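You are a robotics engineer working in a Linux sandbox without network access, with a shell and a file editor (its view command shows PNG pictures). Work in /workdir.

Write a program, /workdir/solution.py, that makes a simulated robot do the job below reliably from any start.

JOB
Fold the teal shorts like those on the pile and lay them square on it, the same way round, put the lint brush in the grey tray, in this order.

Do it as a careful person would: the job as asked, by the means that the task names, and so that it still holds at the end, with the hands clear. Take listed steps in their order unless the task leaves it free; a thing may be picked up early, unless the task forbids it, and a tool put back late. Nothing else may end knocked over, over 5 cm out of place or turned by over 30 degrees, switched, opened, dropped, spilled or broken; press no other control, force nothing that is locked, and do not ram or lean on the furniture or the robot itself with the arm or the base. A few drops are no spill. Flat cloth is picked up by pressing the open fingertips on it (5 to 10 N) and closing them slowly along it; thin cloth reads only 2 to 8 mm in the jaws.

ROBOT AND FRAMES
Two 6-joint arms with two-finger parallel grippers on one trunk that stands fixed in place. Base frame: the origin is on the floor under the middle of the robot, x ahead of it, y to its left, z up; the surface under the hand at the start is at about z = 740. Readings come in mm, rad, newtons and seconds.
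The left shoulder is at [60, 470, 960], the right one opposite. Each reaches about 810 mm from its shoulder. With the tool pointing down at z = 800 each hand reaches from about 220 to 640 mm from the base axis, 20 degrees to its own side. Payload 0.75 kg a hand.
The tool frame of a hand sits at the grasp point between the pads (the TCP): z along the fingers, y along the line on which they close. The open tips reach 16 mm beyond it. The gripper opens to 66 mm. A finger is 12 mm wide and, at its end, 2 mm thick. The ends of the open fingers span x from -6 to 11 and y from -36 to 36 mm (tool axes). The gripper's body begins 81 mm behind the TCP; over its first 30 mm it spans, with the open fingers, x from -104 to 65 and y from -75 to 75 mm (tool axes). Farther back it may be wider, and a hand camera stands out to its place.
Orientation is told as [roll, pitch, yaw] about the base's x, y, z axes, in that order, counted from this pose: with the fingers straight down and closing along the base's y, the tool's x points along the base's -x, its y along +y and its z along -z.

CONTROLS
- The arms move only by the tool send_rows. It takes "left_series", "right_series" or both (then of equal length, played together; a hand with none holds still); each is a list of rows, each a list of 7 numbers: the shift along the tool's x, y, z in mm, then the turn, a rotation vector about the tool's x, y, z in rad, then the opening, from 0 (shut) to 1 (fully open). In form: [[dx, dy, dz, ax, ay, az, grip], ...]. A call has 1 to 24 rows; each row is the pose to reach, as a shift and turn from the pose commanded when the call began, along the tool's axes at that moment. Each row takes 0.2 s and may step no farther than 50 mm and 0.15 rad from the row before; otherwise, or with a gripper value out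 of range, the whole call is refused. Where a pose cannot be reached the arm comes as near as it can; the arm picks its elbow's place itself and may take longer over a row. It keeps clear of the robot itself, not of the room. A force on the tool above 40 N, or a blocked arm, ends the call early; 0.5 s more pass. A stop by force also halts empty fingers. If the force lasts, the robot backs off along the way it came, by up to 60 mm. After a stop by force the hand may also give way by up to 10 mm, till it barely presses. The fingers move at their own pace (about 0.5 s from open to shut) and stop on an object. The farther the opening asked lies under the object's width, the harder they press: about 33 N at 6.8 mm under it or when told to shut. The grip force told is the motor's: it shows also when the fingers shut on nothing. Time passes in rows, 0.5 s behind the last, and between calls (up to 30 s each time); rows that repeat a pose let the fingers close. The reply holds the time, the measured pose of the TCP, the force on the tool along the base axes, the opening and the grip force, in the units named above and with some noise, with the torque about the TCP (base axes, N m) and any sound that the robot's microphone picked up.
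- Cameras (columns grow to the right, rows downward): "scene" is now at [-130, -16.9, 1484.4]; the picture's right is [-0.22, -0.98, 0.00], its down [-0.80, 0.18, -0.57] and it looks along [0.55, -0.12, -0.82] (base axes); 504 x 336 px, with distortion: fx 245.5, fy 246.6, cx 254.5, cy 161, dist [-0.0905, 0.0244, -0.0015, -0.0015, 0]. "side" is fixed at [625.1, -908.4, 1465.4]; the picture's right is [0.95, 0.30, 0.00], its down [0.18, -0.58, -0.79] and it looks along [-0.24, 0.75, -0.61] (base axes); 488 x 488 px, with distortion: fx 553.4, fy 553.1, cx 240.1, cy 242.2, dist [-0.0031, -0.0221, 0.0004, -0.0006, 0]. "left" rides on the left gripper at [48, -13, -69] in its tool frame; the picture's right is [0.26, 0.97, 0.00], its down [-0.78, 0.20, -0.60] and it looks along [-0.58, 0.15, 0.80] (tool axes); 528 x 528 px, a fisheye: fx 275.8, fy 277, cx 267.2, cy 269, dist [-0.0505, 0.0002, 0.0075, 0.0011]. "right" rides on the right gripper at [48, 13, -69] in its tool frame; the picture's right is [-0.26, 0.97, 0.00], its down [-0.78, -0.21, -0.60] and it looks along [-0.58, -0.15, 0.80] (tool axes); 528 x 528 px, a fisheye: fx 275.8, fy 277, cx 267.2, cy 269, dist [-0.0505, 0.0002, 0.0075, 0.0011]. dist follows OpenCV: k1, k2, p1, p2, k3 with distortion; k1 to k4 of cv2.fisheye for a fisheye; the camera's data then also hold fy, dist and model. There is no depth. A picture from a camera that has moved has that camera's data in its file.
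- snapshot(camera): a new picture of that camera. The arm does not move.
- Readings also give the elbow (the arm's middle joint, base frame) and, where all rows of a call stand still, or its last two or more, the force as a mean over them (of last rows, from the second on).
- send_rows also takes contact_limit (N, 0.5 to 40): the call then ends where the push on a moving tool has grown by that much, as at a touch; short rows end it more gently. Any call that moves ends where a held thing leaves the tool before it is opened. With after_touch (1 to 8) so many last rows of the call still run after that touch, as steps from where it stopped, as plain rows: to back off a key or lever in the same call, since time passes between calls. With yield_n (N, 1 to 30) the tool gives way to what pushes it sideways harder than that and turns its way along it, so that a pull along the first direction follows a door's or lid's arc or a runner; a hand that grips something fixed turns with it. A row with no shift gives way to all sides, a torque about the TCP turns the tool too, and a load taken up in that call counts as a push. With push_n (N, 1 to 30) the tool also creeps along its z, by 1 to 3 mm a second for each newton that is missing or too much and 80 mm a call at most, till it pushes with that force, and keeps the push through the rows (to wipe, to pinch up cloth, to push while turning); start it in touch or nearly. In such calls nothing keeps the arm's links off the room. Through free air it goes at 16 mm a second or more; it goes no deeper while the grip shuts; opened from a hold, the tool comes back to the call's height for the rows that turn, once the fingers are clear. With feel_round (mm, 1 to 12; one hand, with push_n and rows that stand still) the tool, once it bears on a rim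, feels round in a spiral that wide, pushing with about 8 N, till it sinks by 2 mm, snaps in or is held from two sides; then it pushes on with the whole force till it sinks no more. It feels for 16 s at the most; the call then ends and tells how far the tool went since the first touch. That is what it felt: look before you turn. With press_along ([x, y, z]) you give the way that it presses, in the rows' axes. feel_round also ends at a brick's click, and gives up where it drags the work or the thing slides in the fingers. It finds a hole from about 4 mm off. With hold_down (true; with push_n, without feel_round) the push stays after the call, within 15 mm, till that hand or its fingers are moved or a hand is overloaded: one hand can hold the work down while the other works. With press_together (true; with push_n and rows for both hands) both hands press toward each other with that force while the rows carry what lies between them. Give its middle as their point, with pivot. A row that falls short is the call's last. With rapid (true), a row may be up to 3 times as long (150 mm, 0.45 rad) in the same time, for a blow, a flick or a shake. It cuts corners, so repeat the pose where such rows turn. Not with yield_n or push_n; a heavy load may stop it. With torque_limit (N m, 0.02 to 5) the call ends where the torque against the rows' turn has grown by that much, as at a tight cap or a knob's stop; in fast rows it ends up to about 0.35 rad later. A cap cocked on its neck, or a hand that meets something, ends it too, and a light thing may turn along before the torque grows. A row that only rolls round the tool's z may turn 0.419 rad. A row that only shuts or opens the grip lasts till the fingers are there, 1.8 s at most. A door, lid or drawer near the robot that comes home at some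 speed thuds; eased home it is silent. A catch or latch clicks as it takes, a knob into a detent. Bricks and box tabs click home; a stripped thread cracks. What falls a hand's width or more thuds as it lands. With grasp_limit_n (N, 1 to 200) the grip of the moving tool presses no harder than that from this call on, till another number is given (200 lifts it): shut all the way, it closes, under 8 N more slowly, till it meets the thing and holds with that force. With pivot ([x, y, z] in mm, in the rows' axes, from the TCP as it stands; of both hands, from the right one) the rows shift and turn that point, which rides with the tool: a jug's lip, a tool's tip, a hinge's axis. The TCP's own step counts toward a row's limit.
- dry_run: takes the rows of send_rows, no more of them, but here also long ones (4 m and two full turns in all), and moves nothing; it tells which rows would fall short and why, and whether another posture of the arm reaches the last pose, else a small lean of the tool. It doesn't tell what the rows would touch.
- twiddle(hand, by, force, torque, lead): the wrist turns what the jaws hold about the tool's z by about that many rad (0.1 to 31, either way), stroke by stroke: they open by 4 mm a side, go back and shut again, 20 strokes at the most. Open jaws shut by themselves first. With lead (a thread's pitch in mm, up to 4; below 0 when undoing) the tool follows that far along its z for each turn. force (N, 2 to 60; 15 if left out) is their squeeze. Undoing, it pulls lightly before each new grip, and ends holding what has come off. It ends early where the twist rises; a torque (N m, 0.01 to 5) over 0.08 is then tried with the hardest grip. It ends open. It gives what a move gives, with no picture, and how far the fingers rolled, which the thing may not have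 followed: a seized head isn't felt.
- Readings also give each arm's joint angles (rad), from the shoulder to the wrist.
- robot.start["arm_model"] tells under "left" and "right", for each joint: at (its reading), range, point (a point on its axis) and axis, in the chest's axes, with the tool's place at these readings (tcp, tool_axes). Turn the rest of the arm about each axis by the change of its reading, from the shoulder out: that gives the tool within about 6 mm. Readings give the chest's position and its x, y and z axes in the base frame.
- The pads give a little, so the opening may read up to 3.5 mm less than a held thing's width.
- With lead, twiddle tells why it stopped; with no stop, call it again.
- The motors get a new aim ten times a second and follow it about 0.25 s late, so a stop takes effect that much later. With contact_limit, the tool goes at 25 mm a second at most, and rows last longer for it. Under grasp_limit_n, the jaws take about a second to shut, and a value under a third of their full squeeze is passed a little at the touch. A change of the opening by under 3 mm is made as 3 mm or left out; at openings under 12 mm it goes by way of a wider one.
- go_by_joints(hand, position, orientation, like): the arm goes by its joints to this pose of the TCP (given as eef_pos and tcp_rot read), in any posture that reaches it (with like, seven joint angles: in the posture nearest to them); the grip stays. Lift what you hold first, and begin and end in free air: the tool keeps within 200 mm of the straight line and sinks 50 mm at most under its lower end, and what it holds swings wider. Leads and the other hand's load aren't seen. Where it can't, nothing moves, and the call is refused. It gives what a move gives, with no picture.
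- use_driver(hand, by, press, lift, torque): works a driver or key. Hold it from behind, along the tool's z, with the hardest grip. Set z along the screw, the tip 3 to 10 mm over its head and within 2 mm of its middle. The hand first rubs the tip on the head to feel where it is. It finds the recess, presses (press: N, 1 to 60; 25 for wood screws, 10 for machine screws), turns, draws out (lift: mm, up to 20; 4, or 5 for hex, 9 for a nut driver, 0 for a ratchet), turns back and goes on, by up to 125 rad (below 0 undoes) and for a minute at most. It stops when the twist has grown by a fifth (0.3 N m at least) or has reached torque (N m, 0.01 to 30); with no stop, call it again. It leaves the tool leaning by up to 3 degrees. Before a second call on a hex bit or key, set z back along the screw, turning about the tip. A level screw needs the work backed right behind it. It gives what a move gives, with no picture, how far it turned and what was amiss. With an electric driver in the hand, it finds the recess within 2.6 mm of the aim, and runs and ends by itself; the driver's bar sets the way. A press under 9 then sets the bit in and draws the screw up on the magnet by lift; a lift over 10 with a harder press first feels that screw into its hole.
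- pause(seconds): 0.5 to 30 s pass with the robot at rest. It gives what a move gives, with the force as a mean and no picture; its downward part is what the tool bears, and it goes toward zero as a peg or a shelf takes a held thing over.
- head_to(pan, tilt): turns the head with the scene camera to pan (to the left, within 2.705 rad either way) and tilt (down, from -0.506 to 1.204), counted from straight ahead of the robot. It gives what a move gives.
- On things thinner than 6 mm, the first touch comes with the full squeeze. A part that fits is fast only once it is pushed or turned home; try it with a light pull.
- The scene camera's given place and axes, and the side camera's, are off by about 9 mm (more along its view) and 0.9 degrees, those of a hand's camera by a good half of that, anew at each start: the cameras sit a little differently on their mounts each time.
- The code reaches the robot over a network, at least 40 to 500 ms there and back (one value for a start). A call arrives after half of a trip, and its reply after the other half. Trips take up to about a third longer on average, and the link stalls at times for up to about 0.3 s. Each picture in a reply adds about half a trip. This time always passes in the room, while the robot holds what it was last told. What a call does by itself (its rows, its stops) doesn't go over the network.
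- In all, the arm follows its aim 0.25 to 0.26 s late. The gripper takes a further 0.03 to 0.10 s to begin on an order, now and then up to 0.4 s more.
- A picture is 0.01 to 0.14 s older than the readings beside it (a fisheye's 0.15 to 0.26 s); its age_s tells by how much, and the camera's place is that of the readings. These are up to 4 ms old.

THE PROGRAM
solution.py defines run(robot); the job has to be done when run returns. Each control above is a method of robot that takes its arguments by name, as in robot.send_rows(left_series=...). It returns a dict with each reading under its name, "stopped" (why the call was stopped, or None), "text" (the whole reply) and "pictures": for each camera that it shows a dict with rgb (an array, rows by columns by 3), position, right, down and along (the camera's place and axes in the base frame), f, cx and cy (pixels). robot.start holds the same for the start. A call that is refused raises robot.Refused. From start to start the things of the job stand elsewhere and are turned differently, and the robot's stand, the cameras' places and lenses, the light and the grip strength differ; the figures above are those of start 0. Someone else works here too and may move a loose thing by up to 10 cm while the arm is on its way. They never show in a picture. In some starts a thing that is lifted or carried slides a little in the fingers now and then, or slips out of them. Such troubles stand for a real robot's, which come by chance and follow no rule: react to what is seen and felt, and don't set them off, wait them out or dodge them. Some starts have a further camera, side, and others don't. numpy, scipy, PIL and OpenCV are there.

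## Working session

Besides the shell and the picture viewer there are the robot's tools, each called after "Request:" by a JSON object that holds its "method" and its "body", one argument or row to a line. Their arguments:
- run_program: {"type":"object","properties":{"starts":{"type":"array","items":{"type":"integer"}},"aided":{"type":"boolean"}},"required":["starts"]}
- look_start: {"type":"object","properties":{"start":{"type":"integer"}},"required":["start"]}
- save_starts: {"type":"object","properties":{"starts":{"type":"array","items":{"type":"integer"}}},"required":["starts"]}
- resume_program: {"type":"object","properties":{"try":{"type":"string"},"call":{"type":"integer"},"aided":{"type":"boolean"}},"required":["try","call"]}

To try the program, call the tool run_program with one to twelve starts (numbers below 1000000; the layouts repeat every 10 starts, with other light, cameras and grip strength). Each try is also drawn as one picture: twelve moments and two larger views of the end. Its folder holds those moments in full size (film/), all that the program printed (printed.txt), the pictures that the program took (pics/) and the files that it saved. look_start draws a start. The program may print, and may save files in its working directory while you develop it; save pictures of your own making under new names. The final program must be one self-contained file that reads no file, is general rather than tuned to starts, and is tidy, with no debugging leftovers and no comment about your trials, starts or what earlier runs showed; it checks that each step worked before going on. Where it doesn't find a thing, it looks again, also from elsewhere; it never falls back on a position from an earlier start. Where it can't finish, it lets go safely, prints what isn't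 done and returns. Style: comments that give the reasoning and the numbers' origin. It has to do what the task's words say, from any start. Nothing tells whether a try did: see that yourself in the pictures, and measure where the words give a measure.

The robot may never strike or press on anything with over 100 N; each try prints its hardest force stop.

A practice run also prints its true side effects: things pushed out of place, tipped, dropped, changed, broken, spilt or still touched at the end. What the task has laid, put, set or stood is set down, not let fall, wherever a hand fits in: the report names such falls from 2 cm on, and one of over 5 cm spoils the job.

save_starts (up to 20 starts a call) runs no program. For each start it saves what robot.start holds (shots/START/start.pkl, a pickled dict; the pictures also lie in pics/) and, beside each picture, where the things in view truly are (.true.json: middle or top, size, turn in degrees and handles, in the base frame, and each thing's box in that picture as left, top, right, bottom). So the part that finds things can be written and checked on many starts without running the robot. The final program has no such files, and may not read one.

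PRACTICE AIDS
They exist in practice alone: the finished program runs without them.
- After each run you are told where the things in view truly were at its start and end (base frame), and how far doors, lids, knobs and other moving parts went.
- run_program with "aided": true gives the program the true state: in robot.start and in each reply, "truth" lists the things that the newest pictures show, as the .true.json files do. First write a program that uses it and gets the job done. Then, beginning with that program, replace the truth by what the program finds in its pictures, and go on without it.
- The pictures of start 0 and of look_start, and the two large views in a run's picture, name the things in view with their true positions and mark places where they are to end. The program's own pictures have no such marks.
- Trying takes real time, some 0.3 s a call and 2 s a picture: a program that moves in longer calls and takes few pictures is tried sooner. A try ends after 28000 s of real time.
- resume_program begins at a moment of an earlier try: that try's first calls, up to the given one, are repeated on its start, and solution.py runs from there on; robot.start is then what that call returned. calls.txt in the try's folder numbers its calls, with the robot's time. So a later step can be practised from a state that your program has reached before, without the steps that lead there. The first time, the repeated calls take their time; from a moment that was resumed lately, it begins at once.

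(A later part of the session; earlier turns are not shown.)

Request:
{"method": "run_program", "body": {
  "starts": [0,1,2,3,4,5,6,7,8,9,14,17],
  "aided": true
}}

```text
start 0: the program crashed; ended at 45 s after 29 calls; force stops 0; side effects: spare pair is still touched; picture: runs/008_start0/film.png
truly, at the start (base frame, mm): teal shorts middle [503.0, -40.0, 743.0], its own corners (two of the hem, then the upper outer ends) [[265.0, 277.0, 746.0], [265.0, -357.0, 746.0], [744.0, -239.0, 747.0], [744.0, 154.0, 751.0]], the middle of its top edge [745.0, -40.0, 742.0], 100% lying open; lint brush middle [282.0, -457.0, 751.0], turned -87.0 degrees; spare tray top [545.0, 351.0, 744.0], turned -80.0 degrees; grey tray middle [545.0, 351.0, 754.0], turned -80.0 degrees
truly, at the end (base frame, mm): teal shorts middle [470.0, -187.0, 750.0], its own corners (two of the hem, then the upper outer ends) [[256.0, -319.0, 772.0], [253.0, -365.0, 741.0], [725.0, -233.0, 745.0], [685.0, -184.0, 756.0]], the middle of its top edge [702.0, -66.0, 778.0], 49% lying open; lint brush middle [282.0, -457.0, 751.0], turned -87.0 degrees; spare tray top [545.0, 351.0, 744.0], turned -80.0 degrees; folded teal shorts middle [577.0, -535.0, 748.0], turned -83.0 degrees; folded teal shorts middle [584.0, -539.0, 764.0], turned -80.0 degrees; grey tray middle [545.0, 351.0, 754.0], turned -80.0 degrees; flow valve middle [60.0, 740.0, 761.0], turned 0.0 degrees
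cal left [ 0.9 -0.5 -1.5] [ 9.1 15.1 -6.3] 182 0.48
cal right [ 0.8 -1.5  2.4] [ 6.  -6.3 -5.5] 178 0.51
[10.0] press l [291.2 246.  742.2] e [ 3.5 -5.2  0. ] F [ 0.1 -0.7  7.9] w 36.0 0.0 
[12.2] pinch l [292.1 244.9 742.3] e [ 4.4 -6.3  0. ] F [ 1.  -0.9  9.2] w 2.8 32.6 
[13.5] up l [288.2 250.  763.6] e [ 0.5 -1.2 -8.7] F [ 1.8 -2.2 -6.9] w 2.8 32.7 
[17.3] path l [302.6 -43.3 754. ] e [2.1 1.8 2. ] F [-6.1 14.5  2.3] w 2.8 32.4 
   truth [[295, -21, 746], [268, -357, 744], [738, -231, 745], [733, 86, 775]] [737, -32, 742] 779.0 0.79
   truth [[291, -57, 780], [268, -357, 744], [738, -231, 745], [733, 86, 775]] [737, -32, 742] 780.0 0.79
off [32.  16.9]
[32.7] press r [326.2 -38.9 741.3] e [3.8 3.7 0. ] F [-2.1 -3.8 12.1] w 35.0 0.2 
[34.3] pinch r [326.4 -38.2 741.3] e [4.  4.4 0. ] F [-3.9 -4.6  8.9] w 2.1 23.7 
[36.9] up r [321.6 -45.6 769.9] e [ -0.8  -3.  -21.6] F [ 4.   5.5 -5.6] w 2.1 23.5 
   truth [[276, -82, 773], [268, -357, 744], [738, -231, 745], [735, 53, 754]] [737, -31, 742] 782.0 0.77
[40.1] path r [ 331.9 -210.5  874.9] e [-1.1 -0.4  4.9] F [ 5.8  5.7 -1.5] w 2.1 23.9 
   truth [[300, -187, 854], [266, -357, 742], [738, -229, 745], [720, -132, 754]] [732, -30, 742] 885.0 0.57
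[42.5] path r [ 299.5 -308.3  795.8] e [ 1.5  6.8 10.8] F [ 5.3  3.9 -3.6] w 2.1 23.4 
   truth [[266, -284, 785], [254, -364, 742], [728, -231, 745], [698, -168, 755]] [707, -39, 761] 805.0 0.52
[44.1] path r [ 291.3 -339.5  771.2] e [ 5.3  7.6 14.2] F [1.5 1.5 3.5] w 2.1 23.2 
   truth [[256, -319, 772], [253, -365, 741], [725, -233, 745], [685, -184, 756]] [701, -65, 779] 798.0 0.49
Traceback (most recent call last):
  File "solution.py", line 187, in run
    b.settle(right=V(b.corners()[1][:2]+off,754));b.log('down')
    ~~~~~~~~^^^^^^^^^^^^^^^^^^^^^^^^^^^^^^^^^^^^^
  File "solution.py", line 119, in settle
    s.go(**{h:(s.cmd[h][0]+V(p)-s.pos(h),None,None) for h,p in T.items()},n=2)
                                ~~~~~^^^
  File "solution.py", line 79, in pos
    def pos(s,h): return s.rawtip(h)+s.dp[h]
                         ~~~~~~~~^^^
  File "solution.py", line 78, in rawtip
    def rawtip(s,h): return V(s.last[h+'_eef_pos'])+16*rpy2R(s.last[h+'_tcp_rot'])[:,2]
                              ~~~~~~^^^^^^^^^^^^^^
KeyError: 'right_eef_pos'

start 1: the program ran to its end; ended at 40 s after 20 calls; force stops 0; side effects: none; picture: runs/008_start1/film.png
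truly, at the start (base frame, mm): teal shorts middle [453.0, 110.0, 743.0], its own corners (two of the hem, then the upper outer ends) [[215.0, 427.0, 746.0], [215.0, -207.0, 746.0], [695.0, -88.0, 747.0], [694.0, 305.0, 751.0]], the middle of its top edge [695.0, 110.0, 742.0], 100% lying open; lint brush middle [264.0, -344.0, 751.0], turned -124.0 degrees; spare tray top [380.0, 541.0, 744.0], turned -61.0 degrees; grey tray middle [380.0, 541.0, 754.0], turned -61.0 degrees
truly, at the end (base frame, mm): teal shorts middle [453.0, 110.0, 742.0], its own corners (two of the hem, then the upper outer ends) [[215.0, 428.0, 744.0], [215.0, -208.0, 744.0], [695.0, -89.0, 745.0], [694.0, 305.0, 749.0]], the middle of its top edge [695.0, 110.0, 742.0], 100% lying open; lint brush middle [264.0, -344.0, 751.0], turned -124.0 degrees; spare tray top [380.0, 541.0, 744.0], turned -61.0 degrees; grey tray middle [380.0, 541.0, 754.0], turned -61.0 degrees; folded teal shorts middle [531.0, -381.0, 764.0], turned -85.0 degrees; folded teal shorts middle [524.0, -376.0, 748.0], turned -88.0 degrees
cal left [-2.2  3.9  3.9] [-8.4  1.7  4.8] 157 0.5
cal right [-3.  -3.7  0.5] [-1.4  4.6 -3.5] 215 0.5
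[11.0] press l [240.4 397.  747.6] e [ 4.9 -2.8  0. ] F [0.6 0.2 3.8] w 36.3 0.0 
[12.3] pinch l [240.1 397.1 747.4] e [ 4.6 -2.7  0. ] F [0.5 0.8 2.7] w 0.0 20.5 
[13.9] up l [236.1 398.3 772.9] e [ 0.6 -1.5 -4.4] F [ 1.8 -1.1 -6.7] w 0.0 21.2 
MISSED ['left']
[19.3] press l [240.8 396.8 747.4] e [ 4.9 -3.4  0. ] F [ 1.  -0.6  4. ] w 35.9 0.0 
[25.2] pinch l [239.3 397.7 744.9] e [ 3.4 -2.5  0. ] F [-0.2 -0.7  3.4] w 0.0 22.2 
[26.7] up l [236.4 399.6 771.5] e [ 0.5 -0.6 -3.3] F [ 1.1 -0.5 -6.4] w 0.0 22.7 
MISSED ['left']
[32.2] press l [241.  397.1 747. ] e [ 5.7 -2.4  0. ] F [ 1.3 -1.3  4.7] w 35.9 0.0 
[38.1] pinch l [239.6 397.6 744. ] e [ 4.3 -1.8  0. ] F [-0.3  0.   4.4] w 0.0 22.8 
[39.8] up l [236.1 399.3 770.3] e [ 0.7 -0.2 -3.6] F [ 1.1 -0.1 -7.7] w 0.0 23.0 
MISSED ['left']

start 2: the program crashed; ended at 46 s after 29 calls; force stops 0; side effects: spare pair is still touched; picture: runs/008_start2/film.png
truly, at the start (base frame, mm): teal shorts middle [453.0, 10.0, 743.0], its own corners (two of the hem, then the upper outer ends) [[215.0, 327.0, 746.0], [215.0, -307.0, 746.0], [695.0, -188.0, 747.0], [694.0, 205.0, 751.0]], the middle of its top edge [695.0, 10.0, 742.0], 100% lying open; lint brush middle [245.0, -437.0, 751.0], turned -101.0 degrees; spare tray top [333.0, 407.0, 744.0], turned -78.0 degrees; grey tray middle [333.0, 407.0, 754.0], turned -78.0 degrees
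truly, at the end (base frame, mm): teal shorts middle [425.0, -143.0, 749.0], its own corners (two of the hem, then the upper outer ends) [[208.0, -316.0, 775.0], [208.0, -333.0, 742.0], [678.0, -179.0, 745.0], [620.0, -100.0, 752.0]], the middle of its top edge [656.0, -8.0, 768.0], 49% lying open; lint brush middle [245.0, -437.0, 751.0], turned -101.0 degrees; spare tray top [333.0, 407.0, 744.0], turned -78.0 degrees; grey tray middle [333.0, 407.0, 754.0], turned -78.0 degrees; folded teal shorts middle [463.0, -480.0, 748.0], turned -84.0 degrees; folded teal shorts middle [470.0, -484.0, 764.0], turned -81.0 degrees
cal left [ 0.  -1.1  1.4] [-4.   4.1  4.6] 209 0.5
cal right [ 3.4 -2.  -0.2] [-10.   16.6  -5.6] 221 0.51
[10.7] press l [240.7 297.1 742.8] e [ 4.1 -5.2  0. ] F [-0.1 -0.4  4.4] w 35.6 0.0 
[12.5] pinch l [241.9 296.6 742.7] e [ 5.3 -5.7  0. ] F [ 0.6 -0.4 10.1] w 6.0 11.6 
[13.9] up l [238.4 299.  767.9] e [ 1.7 -3.3 -4.8] F [ 4.3 -4.3 -6.5] w 4.7 19.9 
[17.6] path l [252.3   8.4 753.2] e [1.6 3.3 1.2] F [-4.4  9.2  2.9] w 4.7 20.3 
   truth [[227, 19, 749], [218, -306, 744], [687, -181, 745], [685, 132, 770]] [687, 19, 742] 776.0 0.78
   truth [[231, -18, 773], [218, -306, 744], [687, -181, 745], [685, 132, 772]] [687, 19, 742] 777.0 0.79
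off [32.  28.1]
[33.6] press r [266.6  14.3 744.3] e [1.3 2.7 0. ] F [-3.9 -6.7  8.1] w 35.5 0.1 
[35.2] pinch r [269.4  15.  744.7] e [4.1 3.4 0. ] F [ -4.5 -10.5  10.6] w 4.3 17.4 
[37.9] up r [266.1   7.3 768.7] e [  0.8  -4.3 -21.8] F [ 3.8  7.4 -5.6] w 4.1 17.3 
   truth [[229, -2, 780], [218, -306, 744], [688, -180, 745], [684, 102, 754]] [686, 19, 742] 784.0 0.77
[41.2] path r [ 272.5 -158.1  875. ] e [-0.5  1.8  5. ] F [ 6.8  9.1 -2.9] w 4.1 17.8 
   truth [[234, -175, 884], [215, -306, 742], [688, -178, 745], [656, -78, 754]] [681, 21, 742] 890.0 0.54
[43.6] path r [ 249.2 -249.9  794.8] e [2.2 3.  9.8] F [ 4.4  4.5 -2. ] w 4.1 16.9 
   truth [[212, -272, 800], [209, -325, 742], [680, -177, 745], [637, -91, 754]] [656, 18, 755] 810.0 0.51
[45.5] path r [ 244.1 -291.4  770.3] e [ 3.1  5.5 13.3] F [2.6 1.2 2.6] w 4.1 17.5 
   truth [[208, -316, 776], [208, -333, 742], [678, -179, 745], [620, -100, 752]] [656, -8, 768] 786.0 0.49
Traceback (most recent call last):
  File "solution.py", line 187, in run
    b.settle(right=V(b.corners()[1][:2]+off,754));b.log('down')
    ~~~~~~~~^^^^^^^^^^^^^^^^^^^^^^^^^^^^^^^^^^^^^
  File "solution.py", line 119, in settle
    s.go(**{h:(s.cmd[h][0]+V(p)-s.pos(h),None,None) for h,p in T.items()},n=2)
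                                ~~~~~^^^
  File "solution.py", line 79, in pos
    def pos(s,h): return s.rawtip(h)+s.dp[h]
                         ~~~~~~~~^^^
  File "solution.py", line 78, in rawtip
    def rawtip(s,h): return V(s.last[h+'_eef_pos'])+16*rpy2R(s.last[h+'_tcp_rot'])[:,2]
                              ~~~~~~^^^^^^^^^^^^^^
KeyError: 'right_eef_pos'

start 3: the program crashed; ended at 46 s after 29 calls; force stops 0; side effects: spare pair is still touched; picture: runs/008_start3/film.png
truly, at the start (base frame, mm): teal shorts middle [503.0, 60.0, 743.0], its own corners (two of the hem, then the upper outer ends) [[265.0, 377.0, 746.0], [265.0, -257.0, 746.0], [745.0, -138.0, 747.0], [744.0, 255.0, 751.0]], the middle of its top edge [745.0, 60.0, 742.0], 100% lying open; lint brush middle [298.0, -362.0, 751.0], turned -84.0 degrees; spare tray top [609.0, 457.0, 744.0], turned -57.0 degrees
truly, at the end (base frame, mm): teal shorts middle [479.0, -81.0, 747.0], its own corners (two of the hem, then the upper outer ends) [[268.0, -227.0, 767.0], [258.0, -273.0, 742.0], [730.0, -131.0, 745.0], [713.0, -110.0, 755.0]], the middle of its top edge [710.0, 65.0, 749.0], 53% lying open; lint brush middle [298.0, -362.0, 751.0], turned -84.0 degrees; spare tray top [609.0, 457.0, 744.0], turned -57.0 degrees; folded teal shorts middle [607.0, -455.0, 748.0], turned -83.0 degrees; folded teal shorts middle [614.0, -459.0, 764.0], turned -80.0 degrees; grey tray middle [609.0, 457.0, 754.0], turned -57.0 degrees
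cal left [ 1.1  1.3 -4.2] [ 5.   2.8 -6.3] 211 0.5
cal right [1.4 2.5 2.1] [-3.7 -2.2  5.9] 219 0.49
[9.4] press l [290.3 346.6 742.9] e [ 4.5 -3.8  0. ] F [ 1.  -0.7  7.8] w 35.5 0.0 
[15.0] pinch l [290.4 346.5 742.8] e [ 4.6 -3.9  0. ] F [-1.1  0.  11.6] w 7.8 3.5 
[16.2] up l [286.6 348.1 767.5] e [ 0.8 -2.3 -5.3] F [ 2.2 -2.  -6.3] w 7.4 2.6 
[19.8] path l [304.6  58.8 752.1] e [4.  3.7 0.1] F [-3.1  6.6  3.5] w 7.4 2.9 
   truth [[282, 78, 746], [268, -256, 744], [737, -130, 745], [731, 214, 781]] [737, 69, 742] 781.0 0.79
   truth [[291, 24, 764], [268, -256, 744], [737, -130, 745], [731, 215, 782]] [737, 69, 742] 782.0 0.81
off [32.  36.1]
[32.1] press r [324.2  61.8 740.5] e [2.7 3.5 0. ] F [ -7.7 -14.2  11.2] w 35.5 0.0 
[37.7] pinch r [324.8  62.9 740.4] e [3.4 4.6 0. ] F [-2.1 -3.4 10.4] w 4.3 3.1 
[40.4] up r [320.1  52.8 764.2] e [ -1.3  -5.5 -30.2] F [-0.2  1.3 -5.6] w 2.3 22.8 
   truth [[291, 35, 769], [268, -256, 744], [737, -130, 745], [735, 169, 762]] [737, 69, 742] 777.0 0.78
[42.9] path r [ 333.6 -109.4  837.3] e [0.6 0.5 7.3] F [ 7.   9.3 -2.4] w 2.3 23.1 
   truth [[305, -122, 829], [268, -256, 744], [737, -130, 745], [736, -9, 754]] [736, 69, 742] 849.0 0.61
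[44.6] path r [ 299.6 -193.6  796.8] e [-0.4  1.3 11.8] F [ 5.4  8.1 -4. ] w 2.3 23.3 
   truth [[274, -197, 791], [260, -262, 742], [736, -130, 745], [721, -104, 755]] [726, 68, 747] 809.0 0.54
[45.7] path r [ 293.  -223.1  772. ] e [ 1.   2.8 15. ] F [ 3.4  6.  -2.2] w 2.3 23.2 
   truth [[268, -227, 767], [258, -273, 742], [730, -131, 745], [713, -110, 755]] [710, 65, 749] 783.0 0.53
Traceback (most recent call last):
  File "solution.py", line 187, in run
    b.settle(right=V(b.corners()[1][:2]+off,754));b.log('down')
    ~~~~~~~~^^^^^^^^^^^^^^^^^^^^^^^^^^^^^^^^^^^^^
  File "solution.py", line 119, in settle
    s.go(**{h:(s.cmd[h][0]+V(p)-s.pos(h),None,None) for h,p in T.items()},n=2)
                                ~~~~~^^^
  File "solution.py", line 79, in pos
    def pos(s,h): return s.rawtip(h)+s.dp[h]
                         ~~~~~~~~^^^
  File "solution.py", line 78, in rawtip
    def rawtip(s,h): return V(s.last[h+'_eef_pos'])+16*rpy2R(s.last[h+'_tcp_rot'])[:,2]
                              ~~~~~~^^^^^^^^^^^^^^
KeyError: 'right_eef_pos'

start 4: the program crashed; ended at 25 s after 16 calls; force stops 0; side effects: spare pair is still touched; picture: runs/008_start4/film.png
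truly, at the start (base frame, mm): teal shorts middle [453.0, 110.0, 743.0], its own corners (two of the hem, then the upper outer ends) [[215.0, 427.0, 746.0], [215.0, -207.0, 746.0], [694.0, -89.0, 747.0], [694.0, 304.0, 751.0]], the middle of its top edge [695.0, 110.0, 742.0], 100% lying open; lint brush middle [282.0, -419.0, 751.0], turned -90.0 degrees; spare tray top [467.0, 529.0, 744.0], turned -90.0 degrees; grey tray middle [467.0, 529.0, 754.0], turned -90.0 degrees
truly, at the end (base frame, mm): teal shorts middle [423.0, -42.0, 747.0], its own corners (two of the hem, then the upper outer ends) [[216.0, -183.0, 749.0], [209.0, -256.0, 742.0], [672.0, -83.0, 745.0], [660.0, -15.0, 754.0]], the middle of its top edge [642.0, 113.0, 748.0], 53% lying open; lint brush middle [282.0, -419.0, 751.0], turned -90.0 degrees; spare tray top [467.0, 529.0, 744.0], turned -90.0 degrees; folded teal shorts middle [569.0, -413.0, 764.0], turned -80.0 degrees; folded teal shorts middle [562.0, -409.0, 748.0], turned -83.0 degrees
cal left [-1.8 -1.  -1.3] [-6.1  2.3 -5.6] 203 0.53
cal right [-1.6 -0.6  4.9] [  8.8 -11.5  -7. ] 170 0.55
[9.5] press l [241.5 397.  742. ] e [ 4.9 -4.1  0. ] F [ 0.  -1.3 10.2] w 36.0 0.1 
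[15.1] pinch l [242.  397.2 741.9] e [ 5.5 -3.9  0. ] F [-0.2 -1.1 14.5] w 7.6 8.3 
[16.2] up l [238.  398.9 768. ] e [ 1.5 -2.2 -3.9] F [ 2.  -1.4 -5.7] w 7.3 7.3 
[20.4] path l [273.7  14.5 855.5] e [ 3.4  4.6 -4.5] F [-4.3 11.5 -1. ] w 6.6 5.6 
   truth [[247, 24, 845], [218, -206, 744], [687, -80, 745], [690, 105, 752]] [687, 119, 741] 871.0 0.67
[22.2] path l [ 256.  -121.   808.2] e [ 5.9  6.1 -6.8] F [-5.  19.   0.8] w 6.6 5.3 
   truth [[229, -112, 796], [215, -207, 742], [687, -80, 745], [685, -2, 754]] [681, 120, 743] 823.0 0.54
[23.4] path l [ 245.2 -155.3  773.7] e [ 8.3  6.8 -6.3] F [-5.5 18.5  2. ] w 6.6 5.1 
   truth [[219, -147, 760], [208, -222, 742], [682, -81, 745], [674, -13, 754]] [666, 117, 747] 788.0 0.53
[24.5] path l [ 243.  -191.1  755. ] e [10.7  4.6 -3. ] F [-0.2  7.1  3.3] w 6.6 4.0 
   truth [[216, -182, 749], [209, -256, 742], [672, -83, 745], [660, -15, 754]] [642, 113, 748] 782.0 0.53
Traceback (most recent call last):
  File "solution.py", line 174, in run
    F,a=b.frame();b.settle(left=V(F(U,-W-5),755));b.log('down')
                  ~~~~~~~~^^^^^^^^^^^^^^^^^^^^^^^
  File "solution.py", line 119, in settle
    s.go(**{h:(s.cmd[h][0]+V(p)-s.pos(h),None,None) for h,p in T.items()},n=2)
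                                ~~~~~^^^
  File "solution.py", line 79, in pos
    def pos(s,h): return s.rawtip(h)+s.dp[h]
                         ~~~~~~~~^^^
  File "solution.py", line 78, in rawtip
    def rawtip(s,h): return V(s.last[h+'_eef_pos'])+16*rpy2R(s.last[h+'_tcp_rot'])[:,2]
                              ~~~~~~^^^^^^^^^^^^^^
KeyError: 'left_eef_pos'

start 5: the program crashed; ended at 48 s after 30 calls; force stops 0; side effects: spare pair is still touched; picture: runs/008_start5/film.png
truly, at the start (base frame, mm): teal shorts middle [503.0, 60.0, 743.0], its own corners (two of the hem, then the upper outer ends) [[265.0, 377.0, 746.0], [265.0, -257.0, 746.0], [744.0, -139.0, 747.0], [744.0, 254.0, 751.0]], the middle of its top edge [745.0, 60.0, 742.0], 100% lying open; lint brush middle [354.0, -441.0, 751.0], turned -128.0 degrees; spare tray top [560.0, 508.0, 744.0], turned -60.0 degrees; grey tray middle [560.0, 508.0, 754.0], turned -60.0 degrees
truly, at the end (base frame, mm): teal shorts middle [466.0, -107.0, 746.0], its own corners (two of the hem, then the upper outer ends) [[279.0, -286.0, 751.0], [267.0, -327.0, 742.0], [722.0, -134.0, 745.0], [697.0, -99.0, 756.0]], the middle of its top edge [680.0, 61.0, 744.0], 54% lying open; lint brush middle [354.0, -441.0, 751.0], turned -128.0 degrees; spare tray top [560.0, 508.0, 744.0], turned -60.0 degrees; folded teal shorts middle [631.0, -435.0, 748.0], turned -81.0 degrees; folded teal shorts middle [638.0, -439.0, 764.0], turned -78.0 degrees; grey tray middle [560.0, 508.0, 754.0], turned -60.0 degrees
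7] [-12.  10.  -1.] 224 0.51
[9.5] press l [292.1 345.6 741.9] e [ 3.4 -5.   0. ] F [-1.6  0.5 10.3] w 36.3 0.1 
[15.0] pinch l [292.8 346.2 742. ] e [ 4.1 -4.4  0. ] F [ 0.2 -0.7 11.4] w 6.2 17.5 
[16.2] up l [289.4 349.3 766.5] e [ 0.8 -1.3 -5.5] F [ 2.8 -0.9 -5.6] w 1.6 32.7 
[19.8] path l [303.3  59.4 751.7] e [ 2.8  4.5 -0.3] F [-4.8  6.6  3.5] w 1.6 32.6 
   truth [[282, 74, 762], [267, -257, 744], [739, -130, 745], [726, 212, 786]] [737, 69, 742] 786.0 0.81
   truth [[274, 74, 754], [267, -257, 744], [739, -130, 745], [726, 215, 786]] [737, 69, 742] 786.0 0.82
off [ 32.  -14.1]
[32.2] press r [309.2  63.3 742.1] e [4.6 4.1 0. ] F [-0.5 -3.3 12. ] w 36.1 0.8 
[33.6] press r [309.2  63.3 742.1] e [4.6 4.1 0. ] F [ -4.6 -10.6  10. ] w 36.1 0.7 
[39.2] pinch r [307.6  65.5 742.3] e [2.9 6.2 0. ] F [-5.8 -9.4 10.2] w 6.4 4.7 
[41.8] up r [304.1  54.4 768.3] e [ -0.6  -4.8 -26.9] F [ 5.2 10.2 -4.7] w 2.3 32.7 
   truth [[279, 66, 751], [267, -257, 744], [739, -130, 745], [728, 159, 761]] [737, 69, 742] 779.0 0.79
[44.3] path r [ 316.2 -109.5  835.4] e [0.2 0.6 5.4] F [ 6.  10.1 -2.7] w 2.3 32.9 
   truth [[297, -110, 816], [267, -257, 744], [739, -130, 745], [727, 1, 755]] [736, 69, 742] 846.0 0.65
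[46.2] path r [ 298.8 -244.3  793.7] e [-0.2  1.8  8.7] F [ 6.   6.  -4.8] w 2.3 32.7 
   truth [[282, -240, 771], [264, -283, 742], [733, -129, 745], [711, -91, 756]] [709, 68, 744] 805.0 0.54
[47.5] path r [ 298.7 -293.   769.2] e [ 2.7  4.1 12.2] F [ 3.6  3.2 -0.3] w 2.3 32.1 
   truth [[279, -286, 751], [267, -327, 742], [722, -134, 745], [697, -99, 756]] [680, 61, 745] 780.0 0.54
Traceback (most recent call last):
  File "solution.py", line 187, in run
    b.settle(right=V(b.corners()[1][:2]+off,754));b.log('down')
    ~~~~~~~~^^^^^^^^^^^^^^^^^^^^^^^^^^^^^^^^^^^^^
  File "solution.py", line 119, in settle
    s.go(**{h:(s.cmd[h][0]+V(p)-s.pos(h),None,None) for h,p in T.items()},n=2)
                                ~~~~~^^^
  File "solution.py", line 79, in pos
    def pos(s,h): return s.rawtip(h)+s.dp[h]
                         ~~~~~~~~^^^
  File "solution.py", line 78, in rawtip
    def rawtip(s,h): return V(s.last[h+'_eef_pos'])+16*rpy2R(s.last[h+'_tcp_rot'])[:,2]
                              ~~~~~~^^^^^^^^^^^^^^
KeyError: 'right_eef_pos'

start 6: the program crashed; ended at 40 s after 30 calls; force stops 0; side effects: spare pair is still touched; picture: runs/008_start6/film.png
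truly, at the start (base frame, mm): teal shorts middle [453.0, 60.0, 743.0], its own corners (two of the hem, then the upper outer ends) [[215.0, 377.0, 746.0], [215.0, -257.0, 746.0], [694.0, -139.0, 747.0], [694.0, 254.0, 751.0]], the middle of its top edge [695.0, 60.0, 742.0], 100% lying open; lint brush middle [250.0, -435.0, 751.0], turned -86.0 degrees; spare tray top [540.0, 489.0, 744.0], turned -68.0 degrees; grey tray middle [540.0, 489.0, 754.0], turned -68.0 degrees; folded teal shorts middle [500.0, -438.0, 764.0], turned -95.0 degrees
truly, at the end (base frame, mm): teal shorts middle [404.0, -105.0, 750.0], its own corners (two of the hem, then the upper outer ends) [[243.0, -304.0, 789.0], [235.0, -342.0, 741.0], [665.0, -122.0, 745.0], [585.0, 0.0, 752.0]], the middle of its top edge [604.0, 67.0, 745.0], 52% lying open; lint brush middle [250.0, -435.0, 751.0], turned -86.0 degrees; spare tray top [540.0, 489.0, 744.0], turned -68.0 degrees; folded teal shorts middle [494.0, -432.0, 748.0], turned -98.0 degrees; folded teal shorts middle [500.0, -438.0, 764.0], turned -95.0 degrees; grey tray middle [540.0, 489.0, 754.0], turned -68.0 degrees
 1.5 -3.5] [-5.9  5.2 -2.9] 206 0.52
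[9.5] press l [242.1 347.1 743.1] e [ 4.4 -4.6  0. ] F [ 0.4 -1.3  7.3] w 35.9 0.1 
[10.9] pinch l [243.2 347.2 743.2] e [ 5.5 -4.5  0. ] F [ 0.1  0.9 12.7] w 2.1 23.1 
[12.1] up l [239.2 349.2 768.1] e [ 1.5 -2.5 -5.1] F [ 4.  -2.3 -6.7] w 2.1 23.4 
[15.6] path l [252.4  59.9 749.9] e [ 1.9  5.  -2.1] F [-3.4  8.   2.9] w 2.1 23.4 
   truth [[225, 70, 757], [217, -257, 744], [690, -132, 745], [679, 195, 784]] [689, 67, 742] 784.0 0.82
   truth [[224, 69, 757], [217, -257, 744], [690, -132, 745], [680, 197, 784]] [689, 67, 742] 784.0 0.82
off [32.  -9.1]
[28.7] press r [248.4  62.9 737.4] e [5.1 4.1 0. ] F [-1.7 -5.6 10.6] w 34.6 0.1 
[30.1] press r [248.4  63.  737.4] e [5.1 4.2 0. ] F [-1.  -3.8  9.7] w 34.6 0.1 
[32.1] pinch r [249.1  63.6 737.9] e [5.8 4.9 0. ] F [-2.7 -9.5  9.5] w 2.7 32.9 
[34.2] up r [245.3  53.8 765.2] e [  2.   -4.9 -26.9] F [ 2.8  4.2 -5.2] w 2.7 32.9 
   truth [[233, 55, 788], [217, -257, 744], [690, -132, 745], [682, 165, 766]] [688, 68, 742] 788.0 0.8
[37.0] path r [ 258.3 -108.9  878.3] e [2.3 1.1 8.3] F [ 5.5  9.1 -1.2] w 2.7 33.3 
   truth [[247, -108, 899], [215, -257, 742], [690, -127, 745], [652, 27, 753]] [679, 72, 742] 899.0 0.6
[39.0] path r [ 248.7 -238.4  795.9] e [ 1.7  2.7 10.9] F [ 5.2  7.3 -3.5] w 2.7 33.2 
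   truth [[239, -237, 815], [218, -300, 742], [679, -123, 745], [617, 12, 752]] [640, 72, 745] 815.0 0.54
[40.4] path r [ 252.  -304.1  770.2] e [ 2.   5.  13.2] F [ 5.4  5.  -3.9] w 2.7 32.9 
   truth [[244, -304, 789], [235, -342, 741], [665, -122, 745], [585, 0, 752]] [604, 67, 745] 799.0 0.52
Traceback (most recent call last):
  File "solution.py", line 187, in run
    b.settle(right=V(b.corners()[1][:2]+off,754));b.log('down')
    ~~~~~~~~^^^^^^^^^^^^^^^^^^^^^^^^^^^^^^^^^^^^^
  File "solution.py", line 119, in settle
    s.go(**{h:(s.cmd[h][0]+V(p)-s.pos(h),None,None) for h,p in T.items()},n=2)
                                ~~~~~^^^
  File "solution.py", line 79, in pos
    def pos(s,h): return s.rawtip(h)+s.dp[h]
                         ~~~~~~~~^^^
  File "solution.py", line 78, in rawtip
    def rawtip(s,h): return V(s.last[h+'_eef_pos'])+16*rpy2R(s.last[h+'_tcp_rot'])[:,2]
                              ~~~~~~^^^^^^^^^^^^^^
KeyError: 'right_eef_pos'

start 7: the program crashed; ended at 22 s after 16 calls; force stops 0; side effects: spare pair is still touched; picture: runs/008_start7/film.png
truly, at the start (base frame, mm): teal shorts middle [503.0, 110.0, 743.0], its own corners (two of the hem, then the upper outer ends) [[265.0, 427.0, 746.0], [265.0, -207.0, 746.0], [744.0, -89.0, 747.0], [744.0, 304.0, 751.0]], the middle of its top edge [745.0, 110.0, 742.0], 100% lying open; lint brush middle [387.0, -326.0, 751.0], turned -112.0 degrees; spare tray top [441.0, 556.0, 744.0], turned -104.0 degrees; grey tray middle [441.0, 556.0, 754.0], turned -104.0 degrees
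truly, at the end (base frame, mm): teal shorts middle [465.0, -38.0, 747.0], its own corners (two of the hem, then the upper outer ends) [[257.0, -167.0, 751.0], [251.0, -245.0, 742.0], [718.0, -83.0, 745.0], [607.0, 115.0, 764.0]], the middle of its top edge [687.0, 114.0, 744.0], 50% lying open; lint brush middle [387.0, -326.0, 751.0], turned -112.0 degrees; spare tray top [441.0, 556.0, 744.0], turned -104.0 degrees; folded teal shorts middle [619.0, -397.0, 748.0], turned -90.0 degrees; folded teal shorts middle [625.0, -402.0, 764.0], turned -88.0 degrees
cal left [ 0.  -2.7 -1.7] [-0.8 15.1 -3.3] 161 0.34
cal right [ 2.5 -1.6 -3.1] [-7.8 13.1 -3.5] 228 0.5
[10.0] press l [292.2 396.1 743.3] e [ 5.2 -1.7  0. ] F [ 0.2 -0.9  5.5] w 35.8 0.0 
[11.6] pinch l [293.  394.7 742.9] e [ 6.  -3.1  0. ] F [-1.9 -0.1 11.2] w 6.1 15.2 
[12.8] up l [286.6 396.6 767.2] e [-0.4 -1.2 -5.7] F [ 2.2 -1.  -6.3] w 5.8 13.7 
[17.3] path l [321.7  13.5 895.6] e [ 1.4  3.6 -4.4] F [-6.1 11.6 -1.5] w 4.5 22.5 
   truth [[292, 7, 865], [268, -205, 743], [736, -76, 745], [645, 223, 748]] [732, 124, 742] 906.0 0.61
[19.6] path l [ 305.9 -122.5  826.8] e [ 5.9  4.6 -8.2] F [ 2.5 -6.   1.2] w 4.5 22.5 
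   truth [[276, -124, 796], [260, -212, 742], [735, -74, 745], [637, 139, 765]] [717, 125, 743] 837.0 0.51
[21.0] path l [ 291.7 -160.1  772.8] e [ 8.   5.8 -7.2] F [0.8 0.6 2.1] w 4.5 21.7 
   truth [[262, -154, 750], [253, -230, 742], [724, -80, 745], [619, 122, 764]] [699, 118, 744] 782.0 0.5
[22.3] path l [ 289.3 -177.4  758.5] e [12.6 25.9  0.5] F [-0.6  7.5  2. ] w 4.5 22.0 
   truth [[257, -168, 751], [251, -245, 742], [718, -83, 745], [607, 115, 764]] [687, 114, 744] 773.0 0.5
Traceback (most recent call last):
  File "solution.py", line 174, in run
    F,a=b.frame();b.settle(left=V(F(U,-W-5),755));b.log('down')
                  ~~~~~~~~^^^^^^^^^^^^^^^^^^^^^^^
  File "solution.py", line 119, in settle
    s.go(**{h:(s.cmd[h][0]+V(p)-s.pos(h),None,None) for h,p in T.items()},n=2)
                                ~~~~~^^^
  File "solution.py", line 79, in pos
    def pos(s,h): return s.rawtip(h)+s.dp[h]
                         ~~~~~~~~^^^
  File "solution.py", line 78, in rawtip
    def rawtip(s,h): return V(s.last[h+'_eef_pos'])+16*rpy2R(s.last[h+'_tcp_rot'])[:,2]
                              ~~~~~~^^^^^^^^^^^^^^
KeyError: 'left_eef_pos'

start 8: the program ran to its end; ended at 43 s after 20 calls; force stops 0; side effects: none; picture: runs/008_start8/film.png
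truly, at the start (base frame, mm): teal shorts middle [453.0, 110.0, 743.0], its own corners (two of the hem, then the upper outer ends) [[215.0, 427.0, 746.0], [215.0, -207.0, 746.0], [695.0, -88.0, 747.0], [694.0, 305.0, 751.0]], the middle of its top edge [695.0, 110.0, 742.0], 100% lying open; lint brush middle [285.0, -400.0, 751.0], turned -69.0 degrees; spare tray top [408.0, 530.0, 744.0], turned -116.0 degrees; grey tray middle [408.0, 530.0, 754.0], turned -116.0 degrees
truly, at the end (base frame, mm): teal shorts middle [453.0, 111.0, 742.0], its own corners (two of the hem, then the upper outer ends) [[217.0, 430.0, 744.0], [215.0, -208.0, 744.0], [694.0, -89.0, 745.0], [694.0, 305.0, 750.0]], the middle of its top edge [694.0, 110.0, 742.0], 100% lying open; lint brush middle [285.0, -400.0, 751.0], turned -69.0 degrees; spare tray top [408.0, 530.0, 744.0], turned -116.0 degrees; grey tray middle [408.0, 530.0, 754.0], turned -116.0 degrees; folded teal shorts middle [577.0, -376.0, 764.0], turned -99.0 degrees; folded teal shorts middle [571.0, -369.0, 748.0], turned -101.0 degrees
cal left [-3.2  2.8  3.8] [ -6.9   1.8 -10.1] 210 0.51
cal right [ 1.4 -1.6  6.1] [-2.3  5.8 -9.3] 233 0.47
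[10.4] press l [239.8 397.7 746.5] e [ 5.3 -3.4  0. ] F [ 0.5 -0.1  4.1] w 36.1 0.1 
[16.3] pinch l [238.7 398.1 744.9] e [ 4.2 -3.   0. ] F [-0.2 -0.4  4.4] w 0.0 19.2 
[17.7] up l [234.2 401.  771.4] e [-0.3 -0.1 -3.5] F [-0.8  0.2 -7.4] w 0.0 19.5 
MISSED ['left']
[22.9] press l [240.1 396.6 744.6] e [ 4.6 -4.3  0. ] F [-0.5 -1.4  5. ] w 36.1 0.3 
[28.7] pinch l [240.6 397.2 742.2] e [ 5.1 -3.6  0. ] F [-2.2  0.3 11.6] w 0.0 1.4 
[30.2] up l [237.7 399.6 767.4] e [ 2.2 -1.2 -4.8] F [ 2.2  0.4 -7. ] w 0.0 0.0 
MISSED ['left']
[35.4] press l [241.1 396.7 744.6] e [ 5.1 -3.   0. ] F [ 1.5 -1.6  4.8] w 36.1 0.3 
[41.2] pinch l [241.6 396.9 742.5] e [ 5.6 -2.7  0. ] F [-0.9 -0.7 15. ] w 0.0 12.6 
[42.7] up l [236.9 399.2 767.1] e [ 0.9 -0.4 -5.3] F [ 0.3  0.1 -6.9] w 0.0 12.7 
MISSED ['left']

start 9: the program crashed; ended at 42 s after 29 calls; force stops 0; side effects: spare pair is still touched; picture: runs/008_start9/film.png
truly, at the start (base frame, mm): teal shorts middle [453.0, 10.0, 743.0], its own corners (two of the hem, then the upper outer ends) [[215.0, 327.0, 746.0], [215.0, -307.0, 746.0], [694.0, -189.0, 747.0], [694.0, 204.0, 751.0]], the middle of its top edge [695.0, 10.0, 742.0], 100% lying open; lint brush middle [284.0, -496.0, 751.0], turned -77.0 degrees; spare tray top [377.0, 450.0, 744.0], turned -90.0 degrees; grey tray middle [377.0, 450.0, 754.0], turned -90.0 degrees
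truly, at the end (base frame, mm): teal shorts middle [422.0, -156.0, 746.0], its own corners (two of the hem, then the upper outer ends) [[221.0, -328.0, 771.0], [216.0, -374.0, 742.0], [674.0, -189.0, 745.0], [659.0, -132.0, 757.0]], the middle of its top edge [635.0, 6.0, 742.0], 54% lying open; lint brush middle [284.0, -496.0, 751.0], turned -77.0 degrees; spare tray top [377.0, 450.0, 744.0], turned -90.0 degrees; grey tray middle [377.0, 450.0, 754.0], turned -90.0 degrees; folded teal shorts middle [565.0, -494.0, 748.0], turned -80.0 degrees; folded teal shorts middle [572.0, -498.0, 764.0], turned -78.0 degrees
cal left [ 1.9 -1.3 -5.5] [ 4.8  2.8 -6.2] 200 0.51
cal right [-0.7  0.2 -3.8] [-0.8  2.  -5.5] 184 0.55
[9.3] press l [241.6 296.6 742.8] e [ 4.3 -5.7  0. ] F [ 1.  -1.5  5.5] w 36.2 0.0 
[14.9] pinch l [242.5 297.2 742.4] e [ 5.2 -5.2  0. ] F [1.2 0.6 9.4] w 4.5 4.2 
[16.6] up l [239.7 299.5 767.3] e [ 2.5 -2.9 -5.1] F [ 3.8 -3.5 -6.4] w 2.2 32.6 
[20.2] path l [252.8   8.6 752.4] e [2.3 3.7 0.4] F [-3.   8.9  3.7] w 2.2 33.4 
   truth [[230, 24, 752], [217, -307, 744], [690, -183, 745], [679, 169, 785]] [690, 16, 742] 785.0 0.82
   truth [[229, 21, 753], [217, -307, 744], [690, -183, 745], [679, 172, 785]] [690, 16, 742] 785.0 0.83
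off [ 32.  -11.1]
[32.7] press r [252.9  13.8 742.7] e [3.  5.5 0. ] F [-0.7  0.5 10.1] w 34.9 0.1 
[33.7] pinch r [253.5  14.2 742.9] e [3.5 6.  0. ] F [-1.8 -4.8 10.6] w 2.2 32.8 
[35.9] up r [250.1   5.3 768.4] e [  0.2  -2.9 -22.3] F [ 3.3  6.4 -4.8] w 2.2 32.9 
   truth [[228, 13, 767], [217, -307, 744], [690, -183, 745], [679, 151, 785]] [689, 16, 742] 785.0 0.82
[38.4] path r [ 261.5 -159.6  834.8] e [0.5 0.5 4.8] F [ 4.   7.5 -3.1] w 2.2 32.9 
   truth [[237, -152, 831], [217, -307, 744], [690, -183, 745], [693, -38, 755]] [689, 16, 742] 849.0 0.64
[40.4] path r [ 250.3 -289.1  793.3] e [1.3 3.9 8.3] F [ 5.3  4.8 -4.1] w 2.2 32.8 
   truth [[224, -281, 794], [213, -331, 742], [685, -183, 745], [675, -122, 757]] [662, 15, 742] 808.0 0.54
[41.7] path r [ 248.3 -335.9  769. ] e [ 3.3  6.1 12. ] F [0.7 1.8 3.4] w 2.2 32.9 
   truth [[221, -328, 771], [216, -374, 742], [674, -189, 745], [659, -132, 757]] [635, 6, 742] 784.0 0.54
Traceback (most recent call last):
  File "solution.py", line 187, in run
    b.settle(right=V(b.corners()[1][:2]+off,754));b.log('down')
    ~~~~~~~~^^^^^^^^^^^^^^^^^^^^^^^^^^^^^^^^^^^^^
  File "solution.py", line 119, in settle
    s.go(**{h:(s.cmd[h][0]+V(p)-s.pos(h),None,None) for h,p in T.items()},n=2)
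                                ~~~~~^^^
  File "solution.py", line 79, in pos
    def pos(s,h): return s.rawtip(h)+s.dp[h]
                         ~~~~~~~~^^^
  File "solution.py", line 78, in rawtip
    def rawtip(s,h): return V(s.last[h+'_eef_pos'])+16*rpy2R(s.last[h+'_tcp_rot'])[:,2]
                              ~~~~~~^^^^^^^^^^^^^^
KeyError: 'right_eef_pos'

start 14: the program crashed; ended at 26 s after 16 calls; force stops 0; side effects: spare pair is still touched; picture: runs/008_start14/film.png
truly, at the start (base frame, mm): teal shorts middle [453.0, 110.0, 743.0], its own corners (two of the hem, then the upper outer ends) [[215.0, 427.0, 746.0], [215.0, -207.0, 746.0], [694.0, -89.0, 747.0], [694.0, 304.0, 751.0]], the middle of its top edge [695.0, 110.0, 742.0], 100% lying open; lint brush middle [282.0, -419.0, 751.0], turned -90.0 degrees; spare tray top [467.0, 529.0, 744.0], turned -90.0 degrees; grey tray middle [467.0, 529.0, 754.0], turned -90.0 degrees
truly, at the end (base frame, mm): teal shorts middle [426.0, -16.0, 747.0], its own corners (two of the hem, then the upper outer ends) [[225.0, -175.0, 748.0], [223.0, -234.0, 743.0], [685.0, -60.0, 745.0], [526.0, 166.0, 750.0]], the middle of its top edge [651.0, 136.0, 743.0], 52% lying open; lint brush middle [282.0, -419.0, 751.0], turned -90.0 degrees; spare tray top [467.0, 529.0, 744.0], turned -90.0 degrees; folded teal shorts middle [569.0, -413.0, 764.0], turned -80.0 degrees; folded teal shorts middle [562.0, -409.0, 748.0], turned -83.0 degrees
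cal left [-1.2 -1.1 -0.9] [-1.4  2.2 -0.7] 186 0.59
cal right [-1.4 -0.8  4.8] [ 5.5 -5.3 -6.8] 173 0.51
[10.7] press l [242.1 396.  742. ] e [ 5.  -3.1  0. ] F [-0.2 -0.2  7.4] w 36.0 0.1 
[12.3] pinch l [242.3 395.8 742.1] e [ 5.2 -3.4  0. ] F [-1.2  0.6 14. ] w 6.1 19.6 
[13.7] up l [238.1 397.9 768.9] e [ 1.  -1.3 -3.2] F [ 1.5 -0.9 -6.2] w 5.8 18.7 
[18.8] path l [273.5  13.8 933.6] e [ 3.2  3.9 -6.4] F [-5.3 13.5 -3.5] w 5.8 18.4 
   truth [[245, 21, 923], [217, -206, 743], [689, -61, 745], [551, 260, 747]] [674, 137, 742] 950.0 0.63
[21.4] path l [ 254.8 -121.9  848.2] e [ 4.8  5.2 -6.8] F [-5.8 19.3 -2.4] w 5.8 18.2 
   truth [[227, -118, 835], [218, -210, 742], [689, -61, 745], [549, 182, 749]] [669, 137, 743] 864.0 0.53
[23.5] path l [ 250.1 -158.5  774.9] e [ 9.8  4.9 -5.1] F [0.7 2.  1.4] w 5.8 18.0 
   truth [[223, -155, 760], [219, -216, 742], [688, -61, 745], [542, 175, 749]] [664, 137, 743] 790.0 0.53
[25.1] path l [ 253.1 -182.9  751.9] e [10.8  6.2 -6.1] F [-3.8 18.2  4.2] w 5.8 18.5 
   truth [[225, -175, 748], [223, -234, 743], [685, -60, 745], [526, 166, 750]] [651, 136, 743] 774.0 0.52
Traceback (most recent call last):
  File "solution.py", line 174, in run
    F,a=b.frame();b.settle(left=V(F(U,-W-5),755));b.log('down')
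                  ~~~~~~~~^^^^^^^^^^^^^^^^^^^^^^^
  File "solution.py", line 119, in settle
    s.go(**{h:(s.cmd[h][0]+V(p)-s.pos(h),None,None) for h,p in T.items()},n=2)
                                ~~~~~^^^
  File "solution.py", line 79, in pos
    def pos(s,h): return s.rawtip(h)+s.dp[h]
                         ~~~~~~~~^^^
  File "solution.py", line 78, in rawtip
    def rawtip(s,h): return V(s.last[h+'_eef_pos'])+16*rpy2R(s.last[h+'_tcp_rot'])[:,2]
                              ~~~~~~^^^^^^^^^^^^^^
KeyError: 'left_eef_pos'

start 17: the program crashed; ended at 25 s after 16 calls; force stops 0; side effects: spare pair is still touched; picture: runs/008_start17/film.png
truly, at the start (base frame, mm): teal shorts middle [503.0, 110.0, 743.0], its own corners (two of the hem, then the upper outer ends) [[265.0, 427.0, 746.0], [265.0, -207.0, 746.0], [745.0, -88.0, 747.0], [744.0, 305.0, 751.0]], the middle of its top edge [745.0, 110.0, 742.0], 100% lying open; lint brush middle [388.0, -326.0, 751.0], turned -112.0 degrees; spare tray top [441.0, 556.0, 744.0], turned -104.0 degrees; grey tray middle [441.0, 556.0, 754.0], turned -104.0 degrees
truly, at the end (base frame, mm): teal shorts middle [478.0, -28.0, 745.0], its own corners (two of the hem, then the upper outer ends) [[266.0, -183.0, 758.0], [265.0, -245.0, 742.0], [731.0, -80.0, 745.0], [711.0, -12.0, 761.0]], the middle of its top edge [701.0, 117.0, 742.0], 57% lying open; lint brush middle [388.0, -326.0, 751.0], turned -112.0 degrees; spare tray top [441.0, 556.0, 744.0], turned -104.0 degrees; folded teal shorts middle [619.0, -397.0, 748.0], turned -90.0 degrees; folded teal shorts middle [625.0, -402.0, 764.0], turned -88.0 degrees
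cal left [ 2.1 -2.6 -1.9] [-1.7 -3.4  1.9] 175 0.56
cal right [ 2.4 -1.2 -3.1] [-8.3 14.7 -7.2] 242 0.48
[10.0] press l [290.9 397.  743.2] e [ 5.1 -2.6  0. ] F [-1.   0.1  6.5] w 36.3 0.0 
[15.6] pinch l [291.1 397.5 743. ] e [ 5.3 -2.1  0. ] F [-1.1  0.4  9.6] w 2.7 10.4 
[16.8] up l [285.5 398.1 767.1] e [-0.4 -1.5 -5.9] F [ 0.2 -1.3 -7. ] w 2.5 10.6 
[20.7] path l [293.3  13.5 813.9] e [ 2.8  3.4 -1.1] F [-5.2 10.   1.1] w 2.4 10.2 
   truth [[267, 26, 812], [268, -207, 744], [739, -81, 745], [731, 109, 762]] [738, 118, 742] 826.0 0.71
[22.7] path l [ 296.3 -121.5  789.1] e [ 5.8  5.4 -3.4] F [-4.7 13.5  1.1] w 2.5 10.8 
   truth [[267, -112, 785], [264, -209, 742], [739, -80, 745], [727, 13, 762]] [730, 119, 742] 801.0 0.6
[23.8] path l [ 294.3 -157.8  775.4] e [ 7.   5.9 -4.6] F [-4.6 16.2  2.8] w 2.4 10.2 
   truth [[263, -149, 772], [263, -221, 742], [736, -79, 745], [719, -6, 762]] [717, 119, 742] 788.0 0.57
[25.1] path l [ 296.1 -188.8  753.8] e [ 9.2  6.  -4.2] F [-5.3 14.4  4.4] w 2.4 10.6 
   truth [[266, -183, 758], [265, -245, 742], [731, -80, 745], [711, -12, 761]] [701, 117, 742] 772.0 0.57
Traceback (most recent call last):
  File "solution.py", line 174, in run
    F,a=b.frame();b.settle(left=V(F(U,-W-5),755));b.log('down')
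                  ~~~~~~~~^^^^^^^^^^^^^^^^^^^^^^^
  File "solution.py", line 119, in settle
    s.go(**{h:(s.cmd[h][0]+V(p)-s.pos(h),None,None) for h,p in T.items()},n=2)
                                ~~~~~^^^
  File "solution.py", line 79, in pos
    def pos(s,h): return s.rawtip(h)+s.dp[h]
                         ~~~~~~~~^^^
  File "solution.py", line 78, in rawtip
    def rawtip(s,h): return V(s.last[h+'_eef_pos'])+16*rpy2R(s.last[h+'_tcp_rot'])[:,2]
                              ~~~~~~^^^^^^^^^^^^^^
KeyError: 'left_eef_pos'
```

```bash
cd /workdir; f(){ ls runs/008_start$1/pics/*side.png | grep -v /000_ ; }; python3 dev/mont.py dev/m.png 6 0.66 $(f 3 | tail -6) $(f 0 | tail -6) $(f 17 | tail -4) $(f 4 | tail -2); cat dev/mont.py
```

```text
import sys,cv2,numpy as np
def mont(files,out,cols=3,scale=1.0,labels=None):
    ims=[cv2.imread(f) if isinstance(f,str) else f for f in files]
    h=max(i.shape[0] for i in ims);w=max(i.shape[1] for i in ims)
    rows=(len(ims)+cols-1)//cols
    M=np.zeros((rows*h,cols*w,3),np.uint8)
    for k,i in enumerate(ims):
        r,c=divmod(k,cols);M[r*h:r*h+i.shape[0],c*w:c*w+i.shape[1]]=i
        lab=labels[k] if labels else (files[k][-28:] if isinstance(files[k],str) else str(k))
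        cv2.putText(M,lab,(c*w+3,r*h+14),0,0.45,(0,255,255),1)
    if scale!=1: M=cv2.resize(M,None,fx=scale,fy=scale,interpolation=cv2.INTER_AREA if scale<1 else cv2.INTER_CUBIC)
    cv2.imwrite(out,M)
if __name__=='__main__':
    mont(sys.argv[4:],sys.argv[1],int(sys.argv[2]),float(sys.argv[3]))
```

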